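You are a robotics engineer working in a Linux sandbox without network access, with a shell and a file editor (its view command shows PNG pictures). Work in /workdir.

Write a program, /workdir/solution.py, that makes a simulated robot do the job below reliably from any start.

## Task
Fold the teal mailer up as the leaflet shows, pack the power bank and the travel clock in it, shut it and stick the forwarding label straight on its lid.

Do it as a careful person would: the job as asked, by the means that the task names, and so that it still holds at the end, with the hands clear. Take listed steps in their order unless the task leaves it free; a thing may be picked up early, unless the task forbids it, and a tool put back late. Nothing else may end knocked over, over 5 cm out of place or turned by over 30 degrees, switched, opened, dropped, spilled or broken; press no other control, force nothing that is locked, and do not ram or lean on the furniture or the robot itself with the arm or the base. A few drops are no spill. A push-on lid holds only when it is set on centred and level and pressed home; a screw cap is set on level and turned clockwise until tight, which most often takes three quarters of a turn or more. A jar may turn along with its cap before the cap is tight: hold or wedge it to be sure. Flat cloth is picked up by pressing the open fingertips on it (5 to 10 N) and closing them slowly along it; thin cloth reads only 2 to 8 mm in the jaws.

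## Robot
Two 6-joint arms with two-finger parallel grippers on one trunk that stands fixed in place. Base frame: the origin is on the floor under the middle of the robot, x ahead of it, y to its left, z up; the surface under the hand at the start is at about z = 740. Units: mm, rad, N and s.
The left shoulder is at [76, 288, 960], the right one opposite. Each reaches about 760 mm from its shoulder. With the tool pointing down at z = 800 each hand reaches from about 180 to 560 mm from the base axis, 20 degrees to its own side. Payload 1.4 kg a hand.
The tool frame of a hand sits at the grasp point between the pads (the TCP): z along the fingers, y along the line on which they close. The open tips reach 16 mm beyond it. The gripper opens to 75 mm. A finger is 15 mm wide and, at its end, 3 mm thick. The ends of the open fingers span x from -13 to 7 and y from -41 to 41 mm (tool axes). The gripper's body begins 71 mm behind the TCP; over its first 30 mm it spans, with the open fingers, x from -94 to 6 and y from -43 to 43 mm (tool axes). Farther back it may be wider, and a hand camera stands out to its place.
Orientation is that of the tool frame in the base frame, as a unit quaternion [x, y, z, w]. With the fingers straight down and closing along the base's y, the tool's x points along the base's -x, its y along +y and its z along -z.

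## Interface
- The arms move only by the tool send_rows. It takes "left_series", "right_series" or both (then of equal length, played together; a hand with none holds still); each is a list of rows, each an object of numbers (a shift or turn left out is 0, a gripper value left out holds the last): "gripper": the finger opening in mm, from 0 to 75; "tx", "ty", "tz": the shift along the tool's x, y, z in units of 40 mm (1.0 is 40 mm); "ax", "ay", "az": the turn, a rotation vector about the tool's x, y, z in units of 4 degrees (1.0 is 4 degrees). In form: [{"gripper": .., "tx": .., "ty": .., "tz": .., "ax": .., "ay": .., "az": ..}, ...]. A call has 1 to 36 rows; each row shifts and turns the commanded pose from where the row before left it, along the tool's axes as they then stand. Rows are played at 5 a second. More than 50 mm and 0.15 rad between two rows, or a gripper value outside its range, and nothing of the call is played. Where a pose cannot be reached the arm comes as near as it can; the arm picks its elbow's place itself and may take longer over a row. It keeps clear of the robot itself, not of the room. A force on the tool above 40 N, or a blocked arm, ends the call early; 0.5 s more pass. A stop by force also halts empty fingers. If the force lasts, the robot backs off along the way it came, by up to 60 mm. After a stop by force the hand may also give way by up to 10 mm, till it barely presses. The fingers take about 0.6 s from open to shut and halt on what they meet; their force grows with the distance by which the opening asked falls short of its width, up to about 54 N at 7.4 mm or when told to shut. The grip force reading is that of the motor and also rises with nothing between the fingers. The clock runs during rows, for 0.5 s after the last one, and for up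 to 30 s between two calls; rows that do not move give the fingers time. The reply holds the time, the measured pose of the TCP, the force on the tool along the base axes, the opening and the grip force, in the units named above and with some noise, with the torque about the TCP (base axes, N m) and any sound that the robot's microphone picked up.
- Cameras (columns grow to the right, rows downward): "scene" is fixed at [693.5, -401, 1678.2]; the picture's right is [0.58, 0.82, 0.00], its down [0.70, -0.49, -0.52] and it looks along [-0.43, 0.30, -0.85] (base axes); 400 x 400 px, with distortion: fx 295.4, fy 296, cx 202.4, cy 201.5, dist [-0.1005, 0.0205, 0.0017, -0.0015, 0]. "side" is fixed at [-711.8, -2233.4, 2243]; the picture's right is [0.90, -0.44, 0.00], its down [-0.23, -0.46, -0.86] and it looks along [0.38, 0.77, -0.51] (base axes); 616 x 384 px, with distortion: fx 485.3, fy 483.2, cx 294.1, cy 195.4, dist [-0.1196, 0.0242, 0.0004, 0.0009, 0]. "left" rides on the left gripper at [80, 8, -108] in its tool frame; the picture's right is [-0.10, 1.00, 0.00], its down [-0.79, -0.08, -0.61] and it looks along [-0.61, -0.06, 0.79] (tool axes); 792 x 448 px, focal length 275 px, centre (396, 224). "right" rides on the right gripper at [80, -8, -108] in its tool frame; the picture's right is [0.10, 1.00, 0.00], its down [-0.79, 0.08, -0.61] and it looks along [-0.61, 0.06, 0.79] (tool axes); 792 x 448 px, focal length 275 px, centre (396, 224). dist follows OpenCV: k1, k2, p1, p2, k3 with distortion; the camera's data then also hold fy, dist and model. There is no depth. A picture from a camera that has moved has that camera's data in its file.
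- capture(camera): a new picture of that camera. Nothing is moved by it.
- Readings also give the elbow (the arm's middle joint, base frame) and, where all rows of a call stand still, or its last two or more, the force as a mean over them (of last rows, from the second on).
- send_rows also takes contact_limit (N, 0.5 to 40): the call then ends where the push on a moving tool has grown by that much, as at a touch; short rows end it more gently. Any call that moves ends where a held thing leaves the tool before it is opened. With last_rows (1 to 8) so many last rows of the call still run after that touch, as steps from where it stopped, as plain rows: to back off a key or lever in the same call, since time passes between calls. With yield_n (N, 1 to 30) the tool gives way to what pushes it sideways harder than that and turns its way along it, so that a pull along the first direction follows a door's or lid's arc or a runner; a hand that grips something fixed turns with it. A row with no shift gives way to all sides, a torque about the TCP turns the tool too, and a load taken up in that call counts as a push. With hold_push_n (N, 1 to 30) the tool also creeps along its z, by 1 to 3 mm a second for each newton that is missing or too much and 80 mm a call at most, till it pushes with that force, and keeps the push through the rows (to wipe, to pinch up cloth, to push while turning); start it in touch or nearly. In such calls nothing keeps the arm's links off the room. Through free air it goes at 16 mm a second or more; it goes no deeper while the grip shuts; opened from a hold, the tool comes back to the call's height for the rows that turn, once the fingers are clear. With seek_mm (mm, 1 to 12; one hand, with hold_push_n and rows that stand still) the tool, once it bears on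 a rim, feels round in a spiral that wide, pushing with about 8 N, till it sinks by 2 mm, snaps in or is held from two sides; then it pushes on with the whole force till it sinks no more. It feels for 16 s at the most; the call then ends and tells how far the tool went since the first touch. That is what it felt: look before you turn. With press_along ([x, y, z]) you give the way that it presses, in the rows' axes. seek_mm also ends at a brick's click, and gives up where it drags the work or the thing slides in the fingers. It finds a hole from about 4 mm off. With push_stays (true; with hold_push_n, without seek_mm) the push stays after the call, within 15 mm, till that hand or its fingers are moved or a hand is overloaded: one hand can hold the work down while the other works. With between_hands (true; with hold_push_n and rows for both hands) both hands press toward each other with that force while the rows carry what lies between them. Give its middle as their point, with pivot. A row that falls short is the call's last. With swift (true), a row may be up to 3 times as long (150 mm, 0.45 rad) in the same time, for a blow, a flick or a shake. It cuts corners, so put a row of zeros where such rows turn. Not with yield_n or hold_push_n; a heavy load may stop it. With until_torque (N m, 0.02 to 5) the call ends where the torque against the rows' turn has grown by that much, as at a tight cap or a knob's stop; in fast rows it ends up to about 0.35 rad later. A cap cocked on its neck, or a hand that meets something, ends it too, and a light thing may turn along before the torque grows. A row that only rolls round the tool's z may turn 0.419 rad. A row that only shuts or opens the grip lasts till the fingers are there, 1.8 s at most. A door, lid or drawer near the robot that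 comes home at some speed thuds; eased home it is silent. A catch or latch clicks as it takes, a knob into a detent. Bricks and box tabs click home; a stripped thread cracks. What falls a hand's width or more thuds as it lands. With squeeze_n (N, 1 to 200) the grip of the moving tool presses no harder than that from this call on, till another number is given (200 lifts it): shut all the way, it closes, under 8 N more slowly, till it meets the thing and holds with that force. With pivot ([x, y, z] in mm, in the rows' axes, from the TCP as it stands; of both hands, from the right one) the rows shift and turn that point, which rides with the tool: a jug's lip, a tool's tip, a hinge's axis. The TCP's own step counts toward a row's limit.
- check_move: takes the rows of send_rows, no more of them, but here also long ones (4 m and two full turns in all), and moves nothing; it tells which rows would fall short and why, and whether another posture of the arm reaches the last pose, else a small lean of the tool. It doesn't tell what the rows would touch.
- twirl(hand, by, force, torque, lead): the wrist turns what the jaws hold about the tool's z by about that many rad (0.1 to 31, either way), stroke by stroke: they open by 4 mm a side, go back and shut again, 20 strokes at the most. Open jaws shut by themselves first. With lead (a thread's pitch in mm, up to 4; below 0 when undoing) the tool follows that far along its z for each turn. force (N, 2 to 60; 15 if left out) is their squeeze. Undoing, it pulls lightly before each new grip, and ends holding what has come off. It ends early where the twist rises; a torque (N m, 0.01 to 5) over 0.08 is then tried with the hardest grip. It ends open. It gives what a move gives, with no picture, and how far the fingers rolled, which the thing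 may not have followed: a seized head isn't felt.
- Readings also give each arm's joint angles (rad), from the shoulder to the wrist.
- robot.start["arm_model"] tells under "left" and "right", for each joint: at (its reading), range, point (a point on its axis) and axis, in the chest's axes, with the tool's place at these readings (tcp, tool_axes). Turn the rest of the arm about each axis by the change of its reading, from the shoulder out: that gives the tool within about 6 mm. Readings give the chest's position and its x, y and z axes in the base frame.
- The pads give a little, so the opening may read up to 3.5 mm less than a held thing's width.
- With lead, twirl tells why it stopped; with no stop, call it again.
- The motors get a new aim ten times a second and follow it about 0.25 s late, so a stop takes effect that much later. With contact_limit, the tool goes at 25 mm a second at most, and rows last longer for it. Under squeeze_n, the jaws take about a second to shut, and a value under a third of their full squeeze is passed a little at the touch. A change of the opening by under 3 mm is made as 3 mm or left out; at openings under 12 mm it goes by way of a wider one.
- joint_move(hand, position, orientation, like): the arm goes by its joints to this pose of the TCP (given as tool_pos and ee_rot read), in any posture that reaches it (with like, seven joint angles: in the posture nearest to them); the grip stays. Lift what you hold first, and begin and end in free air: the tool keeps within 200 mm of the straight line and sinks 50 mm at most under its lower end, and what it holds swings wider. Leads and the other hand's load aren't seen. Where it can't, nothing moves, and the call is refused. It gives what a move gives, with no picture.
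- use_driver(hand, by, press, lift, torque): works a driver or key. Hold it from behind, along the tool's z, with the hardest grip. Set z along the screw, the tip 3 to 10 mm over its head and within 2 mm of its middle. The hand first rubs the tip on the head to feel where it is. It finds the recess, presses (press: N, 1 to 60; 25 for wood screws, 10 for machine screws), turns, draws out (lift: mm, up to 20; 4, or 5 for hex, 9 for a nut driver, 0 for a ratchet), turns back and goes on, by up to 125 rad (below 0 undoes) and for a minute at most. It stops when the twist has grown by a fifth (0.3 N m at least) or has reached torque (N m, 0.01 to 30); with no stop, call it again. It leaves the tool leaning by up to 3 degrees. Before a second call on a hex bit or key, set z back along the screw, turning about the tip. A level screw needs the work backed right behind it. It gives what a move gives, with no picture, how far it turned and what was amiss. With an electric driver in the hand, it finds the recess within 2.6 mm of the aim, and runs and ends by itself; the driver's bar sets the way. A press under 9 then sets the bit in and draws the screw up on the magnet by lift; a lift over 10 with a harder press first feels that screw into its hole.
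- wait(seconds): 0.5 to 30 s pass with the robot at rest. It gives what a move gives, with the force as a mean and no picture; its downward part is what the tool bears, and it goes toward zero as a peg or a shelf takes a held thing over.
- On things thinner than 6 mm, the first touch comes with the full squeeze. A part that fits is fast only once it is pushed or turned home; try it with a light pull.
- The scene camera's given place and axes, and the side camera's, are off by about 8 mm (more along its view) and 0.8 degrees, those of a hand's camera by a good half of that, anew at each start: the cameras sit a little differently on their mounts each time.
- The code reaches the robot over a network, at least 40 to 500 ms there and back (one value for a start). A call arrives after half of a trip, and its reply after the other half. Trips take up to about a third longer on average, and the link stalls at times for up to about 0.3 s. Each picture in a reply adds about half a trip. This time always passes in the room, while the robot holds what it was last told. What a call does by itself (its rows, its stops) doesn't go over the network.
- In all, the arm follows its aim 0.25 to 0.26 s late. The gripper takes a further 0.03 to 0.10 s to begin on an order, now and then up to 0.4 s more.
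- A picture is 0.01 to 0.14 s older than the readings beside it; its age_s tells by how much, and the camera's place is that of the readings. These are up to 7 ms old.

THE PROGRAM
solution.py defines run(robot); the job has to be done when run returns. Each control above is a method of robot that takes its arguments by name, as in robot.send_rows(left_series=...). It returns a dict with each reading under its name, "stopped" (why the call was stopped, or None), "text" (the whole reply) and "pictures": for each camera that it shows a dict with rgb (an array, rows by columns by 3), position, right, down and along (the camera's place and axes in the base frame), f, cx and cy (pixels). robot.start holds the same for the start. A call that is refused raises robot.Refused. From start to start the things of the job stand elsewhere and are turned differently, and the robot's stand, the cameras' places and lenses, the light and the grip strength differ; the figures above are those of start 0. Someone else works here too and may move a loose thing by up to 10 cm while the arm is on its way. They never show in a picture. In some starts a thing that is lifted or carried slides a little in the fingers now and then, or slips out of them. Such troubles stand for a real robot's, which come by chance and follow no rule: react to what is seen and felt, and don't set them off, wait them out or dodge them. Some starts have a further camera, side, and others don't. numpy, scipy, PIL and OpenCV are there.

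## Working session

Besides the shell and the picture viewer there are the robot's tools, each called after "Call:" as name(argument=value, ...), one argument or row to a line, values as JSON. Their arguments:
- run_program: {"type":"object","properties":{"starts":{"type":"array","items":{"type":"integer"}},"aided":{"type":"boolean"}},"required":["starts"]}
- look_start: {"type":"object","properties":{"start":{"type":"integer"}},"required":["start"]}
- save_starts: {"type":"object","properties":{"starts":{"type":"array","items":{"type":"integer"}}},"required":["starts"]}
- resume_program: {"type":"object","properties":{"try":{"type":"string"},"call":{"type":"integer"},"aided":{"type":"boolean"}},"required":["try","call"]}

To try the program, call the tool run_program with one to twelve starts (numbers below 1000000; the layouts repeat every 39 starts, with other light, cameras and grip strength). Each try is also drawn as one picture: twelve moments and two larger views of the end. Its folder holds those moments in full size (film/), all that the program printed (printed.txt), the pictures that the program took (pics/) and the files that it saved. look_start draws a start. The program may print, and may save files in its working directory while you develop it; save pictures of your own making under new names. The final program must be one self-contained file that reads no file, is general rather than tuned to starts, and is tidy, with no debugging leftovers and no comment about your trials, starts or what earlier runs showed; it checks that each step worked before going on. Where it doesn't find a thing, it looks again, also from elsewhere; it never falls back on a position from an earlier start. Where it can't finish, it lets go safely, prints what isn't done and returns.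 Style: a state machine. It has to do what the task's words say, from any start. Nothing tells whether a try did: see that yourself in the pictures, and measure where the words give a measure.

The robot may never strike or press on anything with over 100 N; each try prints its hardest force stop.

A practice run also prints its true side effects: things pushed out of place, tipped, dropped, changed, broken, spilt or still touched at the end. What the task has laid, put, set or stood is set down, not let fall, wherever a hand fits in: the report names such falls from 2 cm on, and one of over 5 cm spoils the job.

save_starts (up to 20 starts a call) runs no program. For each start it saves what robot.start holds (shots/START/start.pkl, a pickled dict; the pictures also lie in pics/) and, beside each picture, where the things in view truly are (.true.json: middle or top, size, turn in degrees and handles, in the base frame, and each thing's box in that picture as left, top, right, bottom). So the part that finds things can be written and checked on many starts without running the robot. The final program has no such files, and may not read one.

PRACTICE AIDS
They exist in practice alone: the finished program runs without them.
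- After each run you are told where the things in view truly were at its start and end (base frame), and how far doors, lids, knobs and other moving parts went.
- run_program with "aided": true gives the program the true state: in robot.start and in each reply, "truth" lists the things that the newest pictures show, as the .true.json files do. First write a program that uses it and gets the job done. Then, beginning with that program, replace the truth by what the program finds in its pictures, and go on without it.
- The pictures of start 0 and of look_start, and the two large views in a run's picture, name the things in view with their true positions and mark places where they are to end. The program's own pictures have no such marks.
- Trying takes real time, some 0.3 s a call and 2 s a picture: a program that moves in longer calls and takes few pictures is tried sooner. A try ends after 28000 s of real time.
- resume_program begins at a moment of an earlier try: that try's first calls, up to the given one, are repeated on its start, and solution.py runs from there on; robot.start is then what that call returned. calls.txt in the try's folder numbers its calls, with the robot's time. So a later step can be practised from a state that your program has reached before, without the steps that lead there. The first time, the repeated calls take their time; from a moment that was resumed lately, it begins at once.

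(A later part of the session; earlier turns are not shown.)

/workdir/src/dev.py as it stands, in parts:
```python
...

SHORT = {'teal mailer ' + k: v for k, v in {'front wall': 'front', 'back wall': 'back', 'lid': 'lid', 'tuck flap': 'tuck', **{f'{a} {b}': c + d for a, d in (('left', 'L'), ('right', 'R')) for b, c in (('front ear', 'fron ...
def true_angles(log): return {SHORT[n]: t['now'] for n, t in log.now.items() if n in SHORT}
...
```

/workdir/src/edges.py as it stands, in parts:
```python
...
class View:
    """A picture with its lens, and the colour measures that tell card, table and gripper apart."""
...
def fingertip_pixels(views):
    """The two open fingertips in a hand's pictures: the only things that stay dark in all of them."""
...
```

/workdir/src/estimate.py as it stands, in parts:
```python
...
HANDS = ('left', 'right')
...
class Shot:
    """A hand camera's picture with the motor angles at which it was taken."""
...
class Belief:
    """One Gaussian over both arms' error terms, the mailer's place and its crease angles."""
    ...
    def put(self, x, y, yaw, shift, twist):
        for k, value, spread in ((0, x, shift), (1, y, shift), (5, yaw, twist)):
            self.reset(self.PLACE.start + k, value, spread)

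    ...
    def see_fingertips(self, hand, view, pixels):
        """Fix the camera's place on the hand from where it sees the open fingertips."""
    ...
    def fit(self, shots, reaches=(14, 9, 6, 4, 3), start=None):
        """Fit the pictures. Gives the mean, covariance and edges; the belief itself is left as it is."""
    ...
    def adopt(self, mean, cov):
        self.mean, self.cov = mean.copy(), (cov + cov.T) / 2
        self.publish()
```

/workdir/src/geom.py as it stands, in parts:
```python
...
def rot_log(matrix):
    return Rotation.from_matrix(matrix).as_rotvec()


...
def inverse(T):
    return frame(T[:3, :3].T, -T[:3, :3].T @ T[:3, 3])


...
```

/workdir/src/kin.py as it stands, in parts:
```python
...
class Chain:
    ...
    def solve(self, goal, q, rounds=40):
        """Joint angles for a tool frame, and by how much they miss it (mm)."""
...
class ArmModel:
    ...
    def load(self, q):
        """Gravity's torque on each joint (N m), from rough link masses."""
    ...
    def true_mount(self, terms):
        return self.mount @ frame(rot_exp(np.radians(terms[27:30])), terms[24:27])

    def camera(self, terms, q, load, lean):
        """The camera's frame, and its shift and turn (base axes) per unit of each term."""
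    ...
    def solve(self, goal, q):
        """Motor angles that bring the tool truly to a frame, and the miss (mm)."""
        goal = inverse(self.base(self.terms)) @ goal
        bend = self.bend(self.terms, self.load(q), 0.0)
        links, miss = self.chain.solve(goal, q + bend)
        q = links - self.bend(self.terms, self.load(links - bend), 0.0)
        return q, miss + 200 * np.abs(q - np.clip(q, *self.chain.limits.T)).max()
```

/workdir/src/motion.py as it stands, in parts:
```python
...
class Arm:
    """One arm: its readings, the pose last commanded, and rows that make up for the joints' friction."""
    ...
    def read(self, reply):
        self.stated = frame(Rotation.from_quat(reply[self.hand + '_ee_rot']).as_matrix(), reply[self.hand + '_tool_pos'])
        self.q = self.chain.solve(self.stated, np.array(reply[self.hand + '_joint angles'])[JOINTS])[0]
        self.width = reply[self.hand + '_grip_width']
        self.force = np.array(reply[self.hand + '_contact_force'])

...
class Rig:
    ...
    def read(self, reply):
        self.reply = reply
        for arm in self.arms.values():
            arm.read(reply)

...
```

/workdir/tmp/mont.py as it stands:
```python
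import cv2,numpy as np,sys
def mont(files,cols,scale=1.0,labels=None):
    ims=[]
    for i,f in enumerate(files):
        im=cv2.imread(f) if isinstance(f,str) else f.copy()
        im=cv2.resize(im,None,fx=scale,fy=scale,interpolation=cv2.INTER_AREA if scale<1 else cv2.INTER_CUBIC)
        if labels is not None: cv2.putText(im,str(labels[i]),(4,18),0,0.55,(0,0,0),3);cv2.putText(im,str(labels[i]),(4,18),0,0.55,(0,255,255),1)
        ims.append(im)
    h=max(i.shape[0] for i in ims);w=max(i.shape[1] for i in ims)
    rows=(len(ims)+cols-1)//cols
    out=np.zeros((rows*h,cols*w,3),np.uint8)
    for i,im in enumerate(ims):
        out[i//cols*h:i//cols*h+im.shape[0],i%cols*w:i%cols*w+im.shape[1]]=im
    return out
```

```bash
cd /workdir/tmp; cat > lib.py <<'E'
import sys,glob,pickle,json
for p in('geom','kin','model','edges','estimate','motion'): exec(open(f'/workdir/src/{p}.py').read())
np.set_printoptions(precision=1,suppress=True,linewidth=200)
from mont import mont
def readlog(d):
    out=[];f=open(d+'/log.pkl','rb')
    while True:
        try: out.append(pickle.load(f))
        except EOFError: return out
def pictures(d):
    L=readlog(d);files=sorted((f for f in glob.glob(d+'/pics/*.png') if not f.split('/')[-1].startswith('000')),key=lambda f:int(f.split('/')[-1].split('_')[0]))
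    n=sum(name=='capture' for _,name,_,_,_ in L);files=files[len(files)-n:]
    out=[];last=L[0][3];k=0
    for n,name,kw,r,t in L:
        if 'clock' in r: last=r
        if name=='capture':
            c=kw['camera'];p=dict(r['pictures'][c]);p['rgb']=cv2.imread(files[k])[:,:,::-1];k+=1
            out.append((p,c,last,n,r))
    return out
E
cat > t6.py <<'E'
from lib import *
np.set_printoptions(precision=2)
for d in sorted(glob.glob('/workdir/runs/007*')):
    L=readlog(d);t=np.array([l[4] for l in L]);dt=np.diff(t);nm=np.array([l[1] for l in L[1:]])
    print(d,t[0]%10000,t[-1]%10000,dt[nm=='capture'].mean(),dt[nm=='send_rows'].mean())
    rec=pickle.load(open(d+'/rec.pkl','rb'))
    for h in HANDS:
        R=[r for r in rec if r[0]==h and r[1]!='shot']
        qd,q,qc=[np.degrees([r[i] for r in R]) for i in(2,3,4)]
        mv=np.diff(q,axis=0);e=(qc-q)[1:];big=np.array([r[1]=='big' for r in R])[1:]
        for j in range(6):
            s=''
            for name,m in (('big',big&(abs(mv[:,j])>3)),('small',~big&(abs(mv[:,j])>.12))):
                for sg in(1,-1):
                    x=e[m&(np.sign(mv[:,j])==sg),j]
                    s+=f' {name}{sg:+d} n{len(x):2d} {np.mean(x) if len(x) else 0:5.2f}±{np.std(x) if len(x) else 0:.2f}'
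            st=~big&(abs(mv[:,j])<.04);print(h[0],j,s,'stuck',e[st,j].min().round(2),e[st,j].max().round(2))
R=[r for r in rec if r[0]=='left' and r[1]!='shot']
for r in R[:40]: print(str(r[1])[0],np.degrees(r[3])[1:4],'want',np.degrees(r[2]-r[3])[1:4],'cmd',np.degrees(r[4]-r[3])[1:4])
E
python3 t6.py
```

```text
/workdir/runs/007_start24 8402.750629901886 8622.276108980179 0.706794927517573 0.9469353191706599
l 0  big+1 n 9  0.29±0.18 big-1 n12 -0.32±0.09 small+1 n23  0.23±0.16 small-1 n16 -0.22±0.13 stuck -0.52 0.43
l 1  big+1 n11  0.95±0.87 big-1 n 8 -1.38±0.38 small+1 n18  0.82±0.68 small-1 n18 -1.19±0.50 stuck -1.62 1.87
l 2  big+1 n10  0.87±0.26 big-1 n10 -0.64±0.54 small+1 n22  0.59±0.28 small-1 n27 -0.65±0.24 stuck -0.85 0.94
l 3  big+1 n10  0.36±0.46 big-1 n10 -0.87±0.31 small+1 n19  0.13±0.37 small-1 n31 -0.56±0.21 stuck -1.0 0.7
l 4  big+1 n10  0.76±0.14 big-1 n12 -0.94±0.15 small+1 n11  0.54±0.14 small-1 n11 -0.61±0.25 stuck -1.16 0.87
l 5  big+1 n12  0.58±0.15 big-1 n11 -0.56±0.13 small+1 n25  0.39±0.10 small-1 n12 -0.31±0.30 stuck -0.69 0.59
r 0  big+1 n10  0.21±0.13 big-1 n12 -0.47±0.18 small+1 n11  0.23±0.08 small-1 n28 -0.33±0.16 stuck -0.72 0.36
r 1  big+1 n10  0.66±1.28 big-1 n 9 -1.11±0.38 small+1 n18  0.83±0.78 small-1 n16 -1.18±0.65 stuck -2.03 1.3
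r 2  big+1 n 9  0.54±0.20 big-1 n12 -0.55±0.88 small+1 n16  0.54±0.30 small-1 n33 -0.82±0.24 stuck -1.42 1.28
r 3  big+1 n 9  0.27±0.61 big-1 n11 -0.68±0.29 small+1 n26  0.50±0.25 small-1 n22 -0.37±0.43 stuck -1.0 0.79
r 4  big+1 n11  0.59±0.37 big-1 n12 -0.67±0.44 small+1 n13  0.54±0.13 small-1 n19 -0.51±0.18 stuck -0.87 0.97
r 5  big+1 n13  0.37±0.17 big-1 n 9 -0.62±0.14 small+1 n14  0.36±0.13 small-1 n23 -0.49±0.14 stuck -0.78 0.59
/workdir/runs/007_start28 8402.578832864761 8615.771014213562 0.6831644376118978 0.9204096344052529
l 0  big+1 n11  0.26±0.12 big-1 n10 -0.09±0.20 small+1 n28  0.33±0.15 small-1 n21 -0.22±0.09 stuck -0.39 0.53
l 1  big+1 n10  1.40±0.27 big-1 n12 -0.61±1.17 small+1 n18  1.12±0.45 small-1 n19 -1.15±0.77 stuck -1.79 1.94
l 2  big+1 n12 -0.10±0.82 big-1 n11 -1.14±0.38 small+1 n18  0.20±0.61 small-1 n27 -0.85±0.35 stuck -2.06 0.95
l 3  big+1 n11  0.59±0.46 big-1 n10 -0.21±0.69 small+1 n21  0.55±0.29 small-1 n21 -0.25±0.53 stuck -0.99 1.32
l 4  big+1 n11  0.85±0.18 big-1 n11 -0.63±0.18 small+1 n15  0.55±0.16 small-1 n11 -0.56±0.13 stuck -0.69 1.09
l 5  big+1 n10  0.60±0.14 big-1 n12 -0.51±0.16 small+1 n17  0.43±0.12 small-1 n12 -0.37±0.27 stuck -0.84 0.7
r 0  big+1 n 9  0.32±0.08 big-1 n12 -0.19±0.13 small+1 n29  0.24±0.14 small-1 n19 -0.22±0.09 stuck -0.4 0.54
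r 1  big+1 n11  0.77±0.83 big-1 n10 -1.41±0.17 small+1 n20  1.05±0.39 small-1 n23 -1.21±0.34 stuck -1.55 1.32
r 2  big+1 n10  0.66±0.17 big-1 n13 -0.11±0.66 small+1 n19  0.37±0.43 small-1 n31 -0.64±0.50 stuck -1.07 0.88
r 3  big+1 n12  0.25±0.35 big-1 n11 -0.76±0.16 small+1 n26  0.31±0.54 small-1 n29 -0.40±0.37 stuck -1.0 1.18
r 4  big+1 n10  0.62±0.16 big-1 n 8 -0.75±0.17 small+1 n 8  0.54±0.06 small-1 n16 -0.48±0.29 stuck -0.88 0.88
r 5  big+1 n10  0.80±0.09 big-1 n12 -0.65±0.11 small+1 n17  0.59±0.13 small-1 n23 -0.46±0.11 stuck -0.86 0.93
b [ 20.23 117.76  21.04] want [-0.43 -0.07 -0.27] cmd [ 0.67 -0.72 -0.72]
0 [ 20.24 117.65  20.95] want [-0.44  0.05 -0.18] cmd [-1.54 -0.6  -0.63]
1 [ 19.55 118.19  20.71] want [-0.23  0.18 -0.2 ] cmd [-1.33  0.83 -0.65]
2 [ 19.52 118.25  20.67] want [-0.19  0.13 -0.16] cmd [-1.29  0.78 -0.61]
b [35.62 79.01 68.07] want [-0.1  -0.23  0.08] cmd [ 1.   -0.88  0.53]
0 [35.78 78.64 68.36] want [-0.27  0.14 -0.2 ] cmd [-0.53 -0.51  0.25]
1 [35.55 78.99 68.06] want [-0.49  0.34  0.03] cmd [-1.59  0.99 -0.42]
2 [35.39 79.58 68.07] want [-0.32 -0.26  0.01] cmd [-1.42  0.39 -0.07]
b [59.53 65.19 67.21] want [ 0.01 -0.17  0.11] cmd [ 1.11 -0.82  0.56]
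0 [59.47 65.3  67.08] want [ 0.08 -0.28  0.24] cmd [ 1.18 -0.93  0.69]
1 [59.6  64.17 68.29] want [-0.09  0.17 -0.15] cmd [ 1.01 -0.48  0.3 ]
2 [59.32 64.83 67.72] want [ 0.2  -0.49  0.41] cmd [ 0.13  0.16 -0.04]
b [ 25.08 108.4   18.28] want [-0.42  0.17 -0.54] cmd [-1.52  0.82 -0.99]
0 [ 25.07 108.41  18.28] want [-0.42  0.16 -0.54] cmd [-1.52  0.81 -0.99]
1 [ 25.03 110.4   15.67] want [ 0.13 -0.24  0.15] cmd [ 0.08  0.41 -0.3 ]
2 [ 25.16 110.45  15.57] want [ 0.   -0.29  0.25] cmd [ 1.1  -0.94  0.7 ]
b [45.57 68.46 51.98] want [ 0.15 -0.2   0.09] cmd [ 1.25 -0.85 -0.36]
0 [45.68 68.25 52.18] want [ 0.04  0.02 -0.11] cmd [ 1.14 -0.63  0.34]
1 [45.48 68.8  52.12] want [-0.58 -0.22  0.37] cmd [-1.68  0.43  0.82]
2 [45.3  69.05 52.22] want [-0.39 -0.47  0.27] cmd [-1.49 -1.12  0.72]
b [36.36 97.81 27.33] want [-0.49 -0.3  -0.09] cmd [-1.59  0.35 -0.54]
0 [36.33 97.88 27.08] want [-0.46 -0.38  0.16] cmd [-1.56 -1.03 -0.29]
1 [36.16 97.61 27.4 ] want [-0.71  0.05  0.1 ] cmd [-1.81 -0.6   0.55]
2 [36.14 97.59 27.47] want [-0.69  0.08  0.02] cmd [-1.79  0.14  0.47]
b [47.16 67.16 50.96] want [ 0.21 -0.18  0.2 ] cmd [ 1.31 -0.83  0.65]
0 [47.39 66.93 51.29] want [-0.02  0.06 -0.14] cmd [ 1.08 -0.59  0.31]
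1 [47.92 66.39 51.35] want [ 0.2  -0.53  0.17] cmd [ 1.3  -1.18  0.62]
2 [47.88 66.39 51.28] want [ 0.24 -0.54  0.25] cmd [ 1.34 -1.19  0.7 ]
b [35.25 94.07 22.3 ] want [-0.45 -0.17 -0.12] cmd [-1.55  0.48 -0.57]
0 [35.14 94.16 22.16] want [-0.34 -0.26  0.02] cmd [-1.44 -0.91 -0.43]
1 [36.09 93.29 21.97] want [-0.05 -0.29 -0.14] cmd [ 1.05 -0.94 -0.59]
2 [36.05 93.34 21.85] want [-0.01 -0.34 -0.02] cmd [ 0.46 -0.99 -0.47]
b [ 28.29 107.8   33.01] want [-0.45  0.31  0.02] cmd [-1.55  0.96  0.47]
0 [ 28.27 107.81  33.03] want [-0.43  0.3   0.  ] cmd [-1.53  0.95  0.45]
1 [ 29.4  105.63  33.77] want [-0.2  -0.11  0.26] cmd [ 0.9  -0.76  0.71]
2 [ 29.37 105.1   34.25] want [-0.16  0.42 -0.23] cmd [-1.26 -0.23  0.22]
b [51.59 72.47 38.06] want [ 0.24 -0.54  0.41] cmd [ 1.34 -1.19  0.86]
0 [51.68 72.09 38.49] want [ 0.15 -0.16 -0.01] cmd [ 1.25 -0.81  0.44]
1 [52.46 70.87 38.86] want [ 0.23 -0.34  0.17] cmd [ 1.33 -0.99  0.62]
2 [52.62 70.61 39.  ] want [ 0.06 -0.08  0.02] cmd [ 1.16 -0.73  0.47]
```

```bash
cd /workdir/tmp; cat > t7.py <<'E'
from lib import *
import time
for d in sorted(glob.glob('/workdir/runs/007*')):
    L=readlog(d);st=L[0][3];arms={h:Arm(h,st) for h in HANDS};bel=Belief({h:arms[h].model for h in HANDS})
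    m=[t for t in st['truth'] if t['name']=='teal mailer'][0]
    bel.put(m['centre'][0]+5,m['centre'][1]-5,m['yaw']+2,20,5)
    rec=[r for r in pickle.load(open(d+'/rec.pkl','rb')) if r[1]=='shot']
    P=pictures(d);shots=[]
    for (p,h,r,n,_),rr in zip(P,rec):
        a=arms[h];a.read(r);v=View(p);q=a.chain.solve(v.stated@inverse(a.model.mount),a.q)[0]
        shots.append(Shot(h,v,q,a.model.load(q),rr[2]));shots[-1].w=r[h+'_grip_width']
    for h in HANDS:
        S=[s.view for s in shots if s.hand==h and s.w>70];t=fingertip_pixels(S[:6]);t2=fingertip_pixels([s.view for s in shots if s.hand==h and s.w<70])
        w1=np.mean([s.w for s in shots if s.hand==h and s.w>70]);w2=np.mean([s.w for s in shots if s.hand==h and s.w<70])
        a,b=np.linalg.norm(t[0]-t[1]),np.linalg.norm(t2[0]-t2[1]);print(h,t.ravel(),fingertip_pixels(S[6:]).ravel(),'sep',a*(w1-w2)/(a-b)-w1+75)
        if 'notips' not in sys.argv: print(bel.see_fingertips(h,S[0],t),bel.mean[bel.ARM[h]][24:])
    E={h:[] for h in HANDS};t0=time.time()
    for s in shots:
        C0=bel.camera(s,bel.mean,np.zeros(6))[0]
        mean,cov,ed=bel.fit([s],(30,20,14,9,6,4,3) if len(E[s.hand])<3 else (9,6,4,3));bel.adopt(mean,cov)
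        M=inverse(arms[s.hand].model.true_mount(arms[s.hand].model.terms))
        A,B=C0@M,s.camera@M;E[s.hand].append(np.r_[B[:3,3]-A[:3,3],np.degrees(rot_log(B[:3,:3]@A[:3,:3].T)),len(ed[0].miss),np.median(abs(ed[0].miss))])
    print('time',(time.time()-t0)/len(shots),'box',bel.mean[bel.PLACE],m['centre'],m['yaw'])
    for h in HANDS:
        e=np.array(E[h]);print(h,np.linalg.norm(e[:,:3],axis=1),'\n rms',np.sqrt((e[8:]**2).mean(0)).round(2).tolist())
        print('   ',arms[h].model.terms.round(2).tolist())
E
python3 t7.py; python3 t7.py notips | grep -v sep
```

```text
left [319.  191.2 462.2 179. ] [318.9 191.2 462.1 179.5] sep 78.31507623419014
True [ 2.3  3.8 -5.2 -0.1  0.1  0. ]
right [319.7 182.8 465.2 195.5] [319.7 182.8 465.2 195.2] sep 78.348856764389
True [ 1.4  1.6 -3.2 -0.1  0.1 -0.1]
time 0.08830149471759796 box [ 403.7  -29.7  741.4   -0.     0.  -105.5] [384.0, -31.0, 741.0] -106.0
left [15.5  1.8  2.5  2.9  3.6  2.   4.2  6.5  9.2  1.3  3.9  1.9  1.2  2.3  1.5  2.7  2.9  0.9  0.6  3.4  0.5  0.2  1.4  0.5] 
 rms [1.72, 2.43, 0.49, 0.12, 0.15, 0.37, 246.72, 0.22]
    [-1.33, -1.18, -1.53, -0.22, -0.8, -0.0, -0.53, 0.66, -0.58, -3.29, 0.45, 1.31, 0.0, 0.01, 0.2, 0.48, 0.47, 0.0, -0.14, -0.04, 0.0, 0.01, -0.08, -0.02, 3.67, 3.64, -4.98, -0.21, -0.34, -0.17]
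right [30.4  4.4  1.   2.9  2.8  2.1  6.6  1.5  0.9  1.2  2.4  1.   2.   2.3  1.3  1.   0.8  0.7  0.9  0.6  1.3  1.1  1.6  1.6] 
 rms [1.02, 0.8, 0.57, 0.12, 0.14, 0.09, 233.27, 0.24]
    [1.0, 1.03, -1.77, -0.27, -0.66, -0.01, 0.74, 0.17, -0.18, -5.31, 0.55, -3.13, 0.0, 0.02, 0.22, 0.44, 0.19, 0.0, -0.18, -0.04, -0.04, -0.0, -0.07, -0.03, 2.81, 2.18, -3.39, 0.15, -0.42, -0.22]
left [307.1 194.2 477.9 180. ] [307.2 194.2 478.  180. ] sep 78.39969621485945
True [ 1.3 -0.1 18.5 -0.   0.1 -0.1]
right [318.7 185.2 470.9 197.8] [318.7 185.  470.8 197.5] sep 78.5051979732989
True [ 0.3 -0.2  3.3  0.  -0.   0.1]
time 0.09035610655943553 box [448.5 -17.3 741.4  -0.    0.  -85.5] [448.0, -4.0, 741.0] -83.0
left [15.1  1.5  2.5  2.6  1.   3.2  0.7  3.2  0.4  8.5  3.7  0.9  1.2  5.9  1.4  0.7  1.7  1.   0.6  2.3  2.9  1.   1.   1. ] 
 rms [1.4, 2.64, 0.56, 0.08, 0.13, 0.34, 265.64, 0.26]
    [-2.06, 0.25, -4.83, -0.1, -0.85, -0.04, 2.29, -0.3, 0.17, -3.29, 0.54, 0.45, 0.0, 0.06, 0.22, 0.54, 0.49, 0.0, -0.17, -0.06, -0.04, 0.01, -0.09, -0.01, 2.18, 0.09, 18.82, 0.06, -0.31, -0.1]
right [23.5  4.1  0.9  2.3  1.   0.4  1.3  0.7  1.7  1.4  1.2  2.3  1.5  1.6  1.9  2.3  1.5  2.4  1.2  1.6  1.1  1.6  0.8  0.9] 
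 rms [1.05, 1.11, 0.57, 0.18, 0.13, 0.1, 259.02, 0.26]
    [2.16, -0.07, -4.95, 0.19, -0.75, -0.03, -2.4, 0.74, -0.1, 2.94, -0.67, 1.68, 0.0, 0.01, 0.21, 0.46, 0.51, 0.0, -0.18, -0.11, 0.0, 0.01, -0.07, -0.02, 0.7, -0.68, 3.51, -0.19, -0.15, 0.1]
time 0.0874098390340805 box [ 403.5  -29.7  741.4   -0.     0.  -105.5] [384.0, -31.0, 741.0] -106.0
left [17.5  6.   3.2  3.8  6.4  2.2  0.9  4.4 10.9  4.5  5.   0.8  1.   2.6  1.4  2.6  3.2  1.4  0.4  3.2  0.5  0.1  1.3  0.3] 
 rms [2.11, 2.88, 0.39, 0.11, 0.16, 0.46, 246.65, 0.23]
    [-1.2, -1.36, -2.19, -0.22, -0.81, -0.0, -0.48, 0.57, -0.5, -3.23, 0.42, 1.12, 0.0, 0.02, 0.22, 0.46, 0.32, 0.0, -0.14, -0.04, -0.0, 0.0, -0.09, -0.02, 3.51, 4.12, -4.98, -0.27, -0.18, -0.34]
right [29.4  7.   3.8  3.4  3.5  2.3  7.3  1.7  1.1  1.4  2.1  0.9  2.2  2.3  1.9  1.1  0.7  0.6  1.   0.8  1.3  1.   1.8  1.6] 
 rms [1.04, 0.85, 0.58, 0.11, 0.15, 0.09, 233.09, 0.24]
    [0.87, 1.22, -2.24, -0.29, -0.64, -0.01, 0.74, 0.12, -0.17, -5.3, 0.54, -2.76, 0.0, 0.03, 0.21, 0.42, 0.15, 0.0, -0.18, -0.04, -0.03, 0.0, -0.07, -0.03, 1.99, 2.32, -3.91, 0.16, -0.2, -0.5]
time 0.08273495733737946 box [448.5 -16.9 741.4  -0.    0.  -85.4] [448.0, -4.0, 741.0] -83.0
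left [20.3 11.   3.2  2.1  4.5  4.8  1.   3.3  0.8  6.7  4.7  1.4  1.2  5.2  1.   1.2  2.6  1.9  0.5  1.2  2.5  0.9  0.9  1.3] 
 rms [1.23, 2.39, 0.6, 0.08, 0.13, 0.29, 265.57, 0.25]
    [-2.35, 0.34, -5.42, -0.07, -0.77, -0.03, 2.23, -0.43, 0.24, -3.27, 0.58, 0.32, 0.0, 0.06, 0.22, 0.5, 0.4, 0.0, -0.16, -0.06, -0.04, 0.01, -0.07, -0.01, 1.65, 0.75, 18.66, 0.01, -0.24, -0.2]
right [22.6  9.2  1.6  3.6  1.6  0.6  1.5  0.8  1.4  1.1  1.5  1.9  1.8  1.4  2.   1.9  1.2  2.6  1.   1.6  0.8  2.2  0.8  0.8] 
 rms [1.09, 1.02, 0.54, 0.16, 0.14, 0.1, 258.96, 0.27]
    [2.45, -0.16, -5.31, 0.19, -0.76, -0.03, -2.34, 0.69, -0.04, 2.99, -0.67, 1.74, 0.0, 0.01, 0.22, 0.42, 0.41, 0.0, -0.16, -0.11, 0.0, 0.02, -0.07, -0.02, 0.51, -0.32, 3.65, -0.23, -0.12, 0.04]
```

```bash
cd /workdir; ls; ls src tmp runs; cat build.sh
```

```text
build.sh
exp.py
pics
runs
shots
solution.py
src
start0
tmp
runs:
003_start3
004_start3
005_start3
006_start1
006_start24
006_start28
007_start24
007_start28

src:
dev.py
edges.py
estimate.py
geom.py
kin.py
model.py
motion.py

tmp:
a.png
avg.png
b.png
calib.pkl
calib2.py
calib3.py
calib_fit.py
flatfit.py
kin.py
lib.py
mont.py
outline.py
rect.py
scene0.png
scene1.png
t1.py
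t2.py
t3.py
t4.py
t5.py
t6.py
t7.py
#!/bin/bash
# usage: build.sh part1 part2 ... (names in src/), then exp.py
cd /workdir; for p in "$@"; do cat src/$p.py; done > solution.py; cat exp.py >> solution.py
```

```bash
cd /workdir; cat src/geom.py src/kin.py src/model.py
```

```text
import numpy as np
import cv2
from scipy.spatial.transform import Rotation

TABLE_Z = 740.0
CARD = 2.8


def unit(v):
    v = np.asarray(v, float)
    return v / np.linalg.norm(v)


def turn(axis, degrees):
    """Rotation matrix about an axis."""
    return cv2.Rodrigues(unit(axis) * np.radians(degrees))[0]


def rot_x(degrees):
    return turn((1, 0, 0), degrees)


def rot_y(degrees):
    return turn((0, 1, 0), degrees)


def rot_z(degrees):
    return turn((0, 0, 1), degrees)


def rot_exp(vector):
    return cv2.Rodrigues(np.asarray(vector, float))[0]


def rot_log(matrix):
    return Rotation.from_matrix(matrix).as_rotvec()


def frame(rotation=None, origin=(0, 0, 0)):
    T = np.eye(4)
    if rotation is not None:
        T[:3, :3] = rotation
    T[:3, 3] = origin
    return T


def inverse(T):
    return frame(T[:3, :3].T, -T[:3, :3].T @ T[:3, 3])


def apply(T, points):
    return np.asarray(points, float) @ T[:3, :3].T + T[:3, 3]


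def wrap(degrees):
    return (degrees + 180.0) % 360.0 - 180.0


def orthonormal(matrix):
    u, _, vt = np.linalg.svd(matrix)
    return u @ vt


# ---------------------------------------------------------------- arm kinematics

JOINTS = [0, 1, 3, 4, 5, 6]
DOWN = np.diag([-1.0, 1.0, -1.0])


def cross(a, b):
    a, b = np.asarray(a, float), np.asarray(b, float)
    return a[..., [1, 2, 0]] * b[..., [2, 0, 1]] - a[..., [2, 0, 1]] * b[..., [1, 2, 0]]


class Chain:
    """The nominal chain of one arm, as the motors' readings describe it."""

    def __init__(self, model, chest):
        self.at = np.array(model['at'])[JOINTS]
        self.limits = np.array(model['range'])[JOINTS]
        self.points = apply(chest, np.array(model['point'])[JOINTS])
        self.axes = np.array([unit(chest[:3, :3] @ model['axis'][j]) for j in JOINTS])
        self.tool = chest @ frame(orthonormal(np.array(model['tool_axes']).T), model['tcp'])

    def forward(self, q):
        """Tool frame, joint points and joint axes."""
        R, t = np.eye(3), np.zeros(3)
        points, axes = np.empty((6, 3)), np.empty((6, 3))
        for i in range(6):
            points[i], axes[i] = R @ self.points[i] + t, R @ self.axes[i]
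            R = R @ rot_exp(self.axes[i] * (q[i] - self.at[i]))
            t = points[i] - R @ self.points[i]
        return frame(R, t) @ self.tool, points, axes

    def solve(self, goal, q, rounds=40):
        """Joint angles for a tool frame, and by how much they miss it (mm)."""
        q = np.array(q, float)
        for _ in range(rounds):
            T, points, axes = self.forward(q)
            error = np.r_[goal[:3, 3] - T[:3, 3], 200 * cv2.Rodrigues(goal[:3, :3] @ T[:3, :3].T)[0].ravel()]
            if np.linalg.norm(error) < 0.03:
                break
            J = np.r_[cross(axes, T[:3, 3] - points).T, 200 * axes.T]
            step = np.linalg.solve(J.T @ J + 20 * np.eye(6), J.T @ error)
            q = np.clip(q + step * min(1.0, 0.4 / (np.abs(step).max() + 1e-9)), *self.limits.T)
        return q, np.linalg.norm(error)


def camera_mount(side):
    """The hand camera's nominal frame in the tool frame; side is +1 for the left hand."""
    axes = [[-0.0975 * side, 0.9952, 0], [-0.7867, -0.077 * side, -0.6125], [-0.6095, -0.06 * side, 0.7905]]
    return frame(orthonormal(np.array(axes).T), [80, 7.9 * side, -107.8])


class ArmModel:
    """Where the tool and its camera truly are, given the motors' angles and the arm's error terms.

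    The terms: base shift and tilt (6), joint zeros (6), sag per unit load (6), play (6), camera mount (6).
    """
    SIZE = 30
    MEAN = np.r_[0, 0, 0, 0, 0, 0, np.zeros(6), 0, 0.05, 0.05, 0, 0, 0, np.zeros(6), np.zeros(6)]
    SPREAD = np.r_[3, 3, 5, 0.6, 0.6, 0.3, 2.5, 1.5, 1.5, 3, 2, 2, 0.01, 0.1, 0.2, 0.5, 0.5, 0.01,
                   np.full(6, 0.1), 4, 4, 9, 0.5, 0.5, 0.5]

    def __init__(self, chain, side):
        self.chain, self.side = chain, side
        self.mount = camera_mount(side)
        self.terms = self.MEAN.copy()

    def load(self, q):
        """Gravity's torque on each joint (N m), from rough link masses."""
        T, points, axes = self.chain.forward(q)
        centres = np.r_[(points[1:5] + points[2:6]) / 2, [apply(T, (-40, 0, -100))]]
        masses = np.array([1.3, 1.0, 0.45, 0.4, 0.7])
        torque = np.zeros(6)
        for j in range(1, 6):
            lever = masses[j - 1:] @ (centres[j - 1:] - points[j])
            torque[j] = 0.00981 * (axes[j, 1] * lever[0] - axes[j, 0] * lever[1])
        return torque - (0, 8, 5, 0, 0, 0)

    def base(self, terms):
        shoulder = self.chain.points[0]
        R = rot_exp(np.radians(terms[3:6]))
        return frame(R, shoulder + terms[:3] - R @ shoulder)

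    def bend(self, terms, load, lean):
        return np.radians(terms[6:12] + terms[12:18] * load + terms[18:24] * lean)

    def tool(self, q, lean=0.0):
        return self.base(self.terms) @ self.chain.forward(q + self.bend(self.terms, self.load(q), lean))[0]

    def true_mount(self, terms):
        return self.mount @ frame(rot_exp(np.radians(terms[27:30])), terms[24:27])

    def camera(self, terms, q, load, lean):
        """The camera's frame, and its shift and turn (base axes) per unit of each term."""
        base = self.base(terms)
        T, points, axes = self.chain.forward(q + self.bend(terms, load, lean))
        C = base @ T @ self.true_mount(terms)
        points, axes = apply(base, points), axes @ base[:3, :3].T

        def turns(about, through):
            return np.radians(np.r_[cross(about, C[:3, 3] - through).T, about.T])
        joints = turns(axes, points)
        return C, np.c_[np.eye(6, 3), turns(np.eye(3), points[0]), joints, joints * load, joints * lean,
                        np.r_[C[:3, :3], np.zeros((3, 3))], turns(C[:3, :3].T, C[:3, 3])]

    def solve(self, goal, q):
        """Motor angles that bring the tool truly to a frame, and the miss (mm)."""
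        goal = inverse(self.base(self.terms)) @ goal
        bend = self.bend(self.terms, self.load(q), 0.0)
        links, miss = self.chain.solve(goal, q + bend)
        q = links - self.bend(self.terms, self.load(links - bend), 0.0)
        return q, miss + 200 * np.abs(q - np.clip(q, *self.chain.limits.T)).max()


# ---------------------------------------------------------------- the mailer's shape
#
# Box frame: origin in the middle of the floor panel, in the card's middle plane; x along the long side
# (+x is the side named R), +y toward the lid, z up. Outlines are given as they lie in the flat blank.

FLOOR_X, FLOOR_Y = 88.2, 56.5
WALL = 63.0
EAR_X, WING_X = 85.0, 77.0
TOP_X, INNER_X, INNER_END = 151.2, 158.2, 217.0
LID_Y, TUCK_Y, TUCK_END, FRONT_END = 119.5, 229.0, 286.0, 117.3


def arc(x, y, radius, start, end, count):
    return [(x + radius * np.cos(a), y + radius * np.sin(a)) for a in np.radians(np.linspace(start, end, count))]


def mirrored(half):
    return half + [(-x, y) for x, y in half[::-1]]


def blank_panels():
    """name: (parent, point on the crease, crease axis, outline)."""
    panels = {
        'floor': (None, (0, 0), (1, 0), mirrored([(FLOOR_X, -FLOOR_Y), (FLOOR_X, FLOOR_Y)])),
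        'front': ('floor', (0, -FLOOR_Y), (-1, 0),
                  mirrored(arc(0, -FRONT_END, 10.5, 67, 0, 3) + [(EAR_X, -FRONT_END), (EAR_X, -FLOOR_Y)])),
        'back': ('floor', (0, FLOOR_Y), (1, 0), mirrored([(EAR_X, FLOOR_Y), (EAR_X, LID_Y)])),
        'lid': ('back', (0, LID_Y), (1, 0), mirrored([(WING_X, LID_Y), (WING_X, TUCK_Y)])),
        'tuck': ('lid', (0, TUCK_Y), (1, 0), mirrored([(72, TUCK_Y)] + arc(50, TUCK_END - 22, 22, 0, 90, 5))),
    }
    ear = [(EAR_X, 59.5), (133, 59.5), (135.6, 62), (135.6, 100.3), (112, 113.9), (EAR_X, 116)]
    wing = [(WING_X, 122.5), (88, 124), (102, 132), (118.5, 149.5), (130, 168), (130, 203), (WING_X, 222)]
    for side, s in (('R', 1), ('L', -1)):
        def sided(points):
            return [(s * x, y) for x, y in points]
        for name, parent, crease, outline in (
                ('front_ear', 'front', EAR_X, [(x, -y) for x, y in ear]),
                ('back_ear', 'back', EAR_X, ear),
                ('wing', 'lid', WING_X, wing),
                ('outer', 'floor', FLOOR_X, [(FLOOR_X, -57), (TOP_X, -57), (TOP_X, 57), (FLOOR_X, 57)]),
                ('top', 'outer' + side, TOP_X, [(TOP_X, -53.2), (INNER_X, -53.2), (INNER_X, 53.2), (TOP_X, 53.2)]),
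                ('inner', 'top' + side, INNER_X, [(INNER_X, -53.2), (INNER_END, -50), (INNER_END, 50), (INNER_X, 53.2)])):
            panels[name + side] = (parent, (s * crease, 0), (0, -s), sided(outline))
    return panels


class Blank:
    """Panels and creases of the mailer. A shape is an array of crease angles in degrees, one a panel."""

    def __init__(self):
        panels = blank_panels()
        self.names = list(panels)
        self.index = {name: i for i, name in enumerate(self.names)}
        self.parent = [self.index.get(p[0], -1) for p in panels.values()]
        self.pivot = np.array([(*p[1], 0) for p in panels.values()], float)
        self.axis = np.array([(*p[2], 0) for p in panels.values()], float)
        self.outlines = [self.anticlockwise(np.array(p[3], float)) for p in panels.values()]
        self.count = len(self.names)
        self.carries = np.eye(self.count, dtype=bool)
        for i in range(1, self.count):
            self.carries[:, i] |= self.carries[:, self.parent[i]]
        self.chart = np.full((960, 960), -1, np.int8)
        for i, outline in enumerate(self.outlines):
            cv2.fillPoly(self.chart, [np.round(self.to_chart(outline) * 16).astype(np.int32)], i, shift=4)
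        self.sample_edges()

    @staticmethod
    def anticlockwise(outline):
        following = np.roll(outline, -1, 0)
        area = (outline[:, 0] * following[:, 1] - outline[:, 1] * following[:, 0]).sum()
        return outline if area > 0 else outline[::-1]

    @staticmethod
    def to_chart(points):
        return (points + (240, 160)) * 2

    def panel_at(self, points):
        """The panel that holds each point of the flat blank, or -1."""
        cell = np.clip(np.round(self.to_chart(points)), 0, 959).astype(int)
        return self.chart[cell[..., 1], cell[..., 0]]

    def sample_edges(self, spacing=4.0):
        points, along, owner = [], [], []
        for i, outline in enumerate(self.outlines):
            for a, b in zip(outline, np.roll(outline, -1, 0)):
                length = np.linalg.norm(b - a)
                count = int(round(length / spacing)) if length > 7.5 else 0
                for t in (np.arange(count) + 0.5) / max(count, 1):
                    points.append((*(a + (b - a) * t), 0))
                    along.append((*(b - a) / length, 0))
                    owner.append(i)
        self.edge, self.along, self.owner = np.array(points), np.array(along), np.array(owner)
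        self.outward = np.c_[self.along[:, 1], -self.along[:, 0], self.along[:, 2]]
        self.neighbour = self.panel_at((self.edge + 0.9 * self.outward)[:, :2])

    def frames(self, shape):
        """For each panel, the transform from flat-blank coordinates to the box frame."""
        out = np.empty((self.count, 4, 4))
        out[0] = np.eye(4)
        for i in range(1, self.count):
            R = rot_exp(self.axis[i] * np.radians(shape[i]))
            out[i] = out[self.parent[i]] @ frame(R, self.pivot[i] - R @ self.pivot[i])
        return out

    def cast(self, frames, eye, targets):
        """Per panel, the fraction of the way from the eye to each target at which it is hit (inf: missed)."""
        R, t = frames[:, :3, :3], frames[:, :3, 3]
        origin = np.einsum('kji,kj->ki', R, eye - t)
        rays = (targets - eye) @ R
        depth = -origin[:, 2:] / np.where(np.abs(rays[..., 2]) < 1e-6, 1e-6, rays[..., 2])
        hit = self.panel_at(origin[:, None, :2] + depth[..., None] * rays[..., :2])
        return np.where((hit == np.arange(self.count)[:, None]) & (depth > 0), depth, np.inf)


BLANK = Blank()
```

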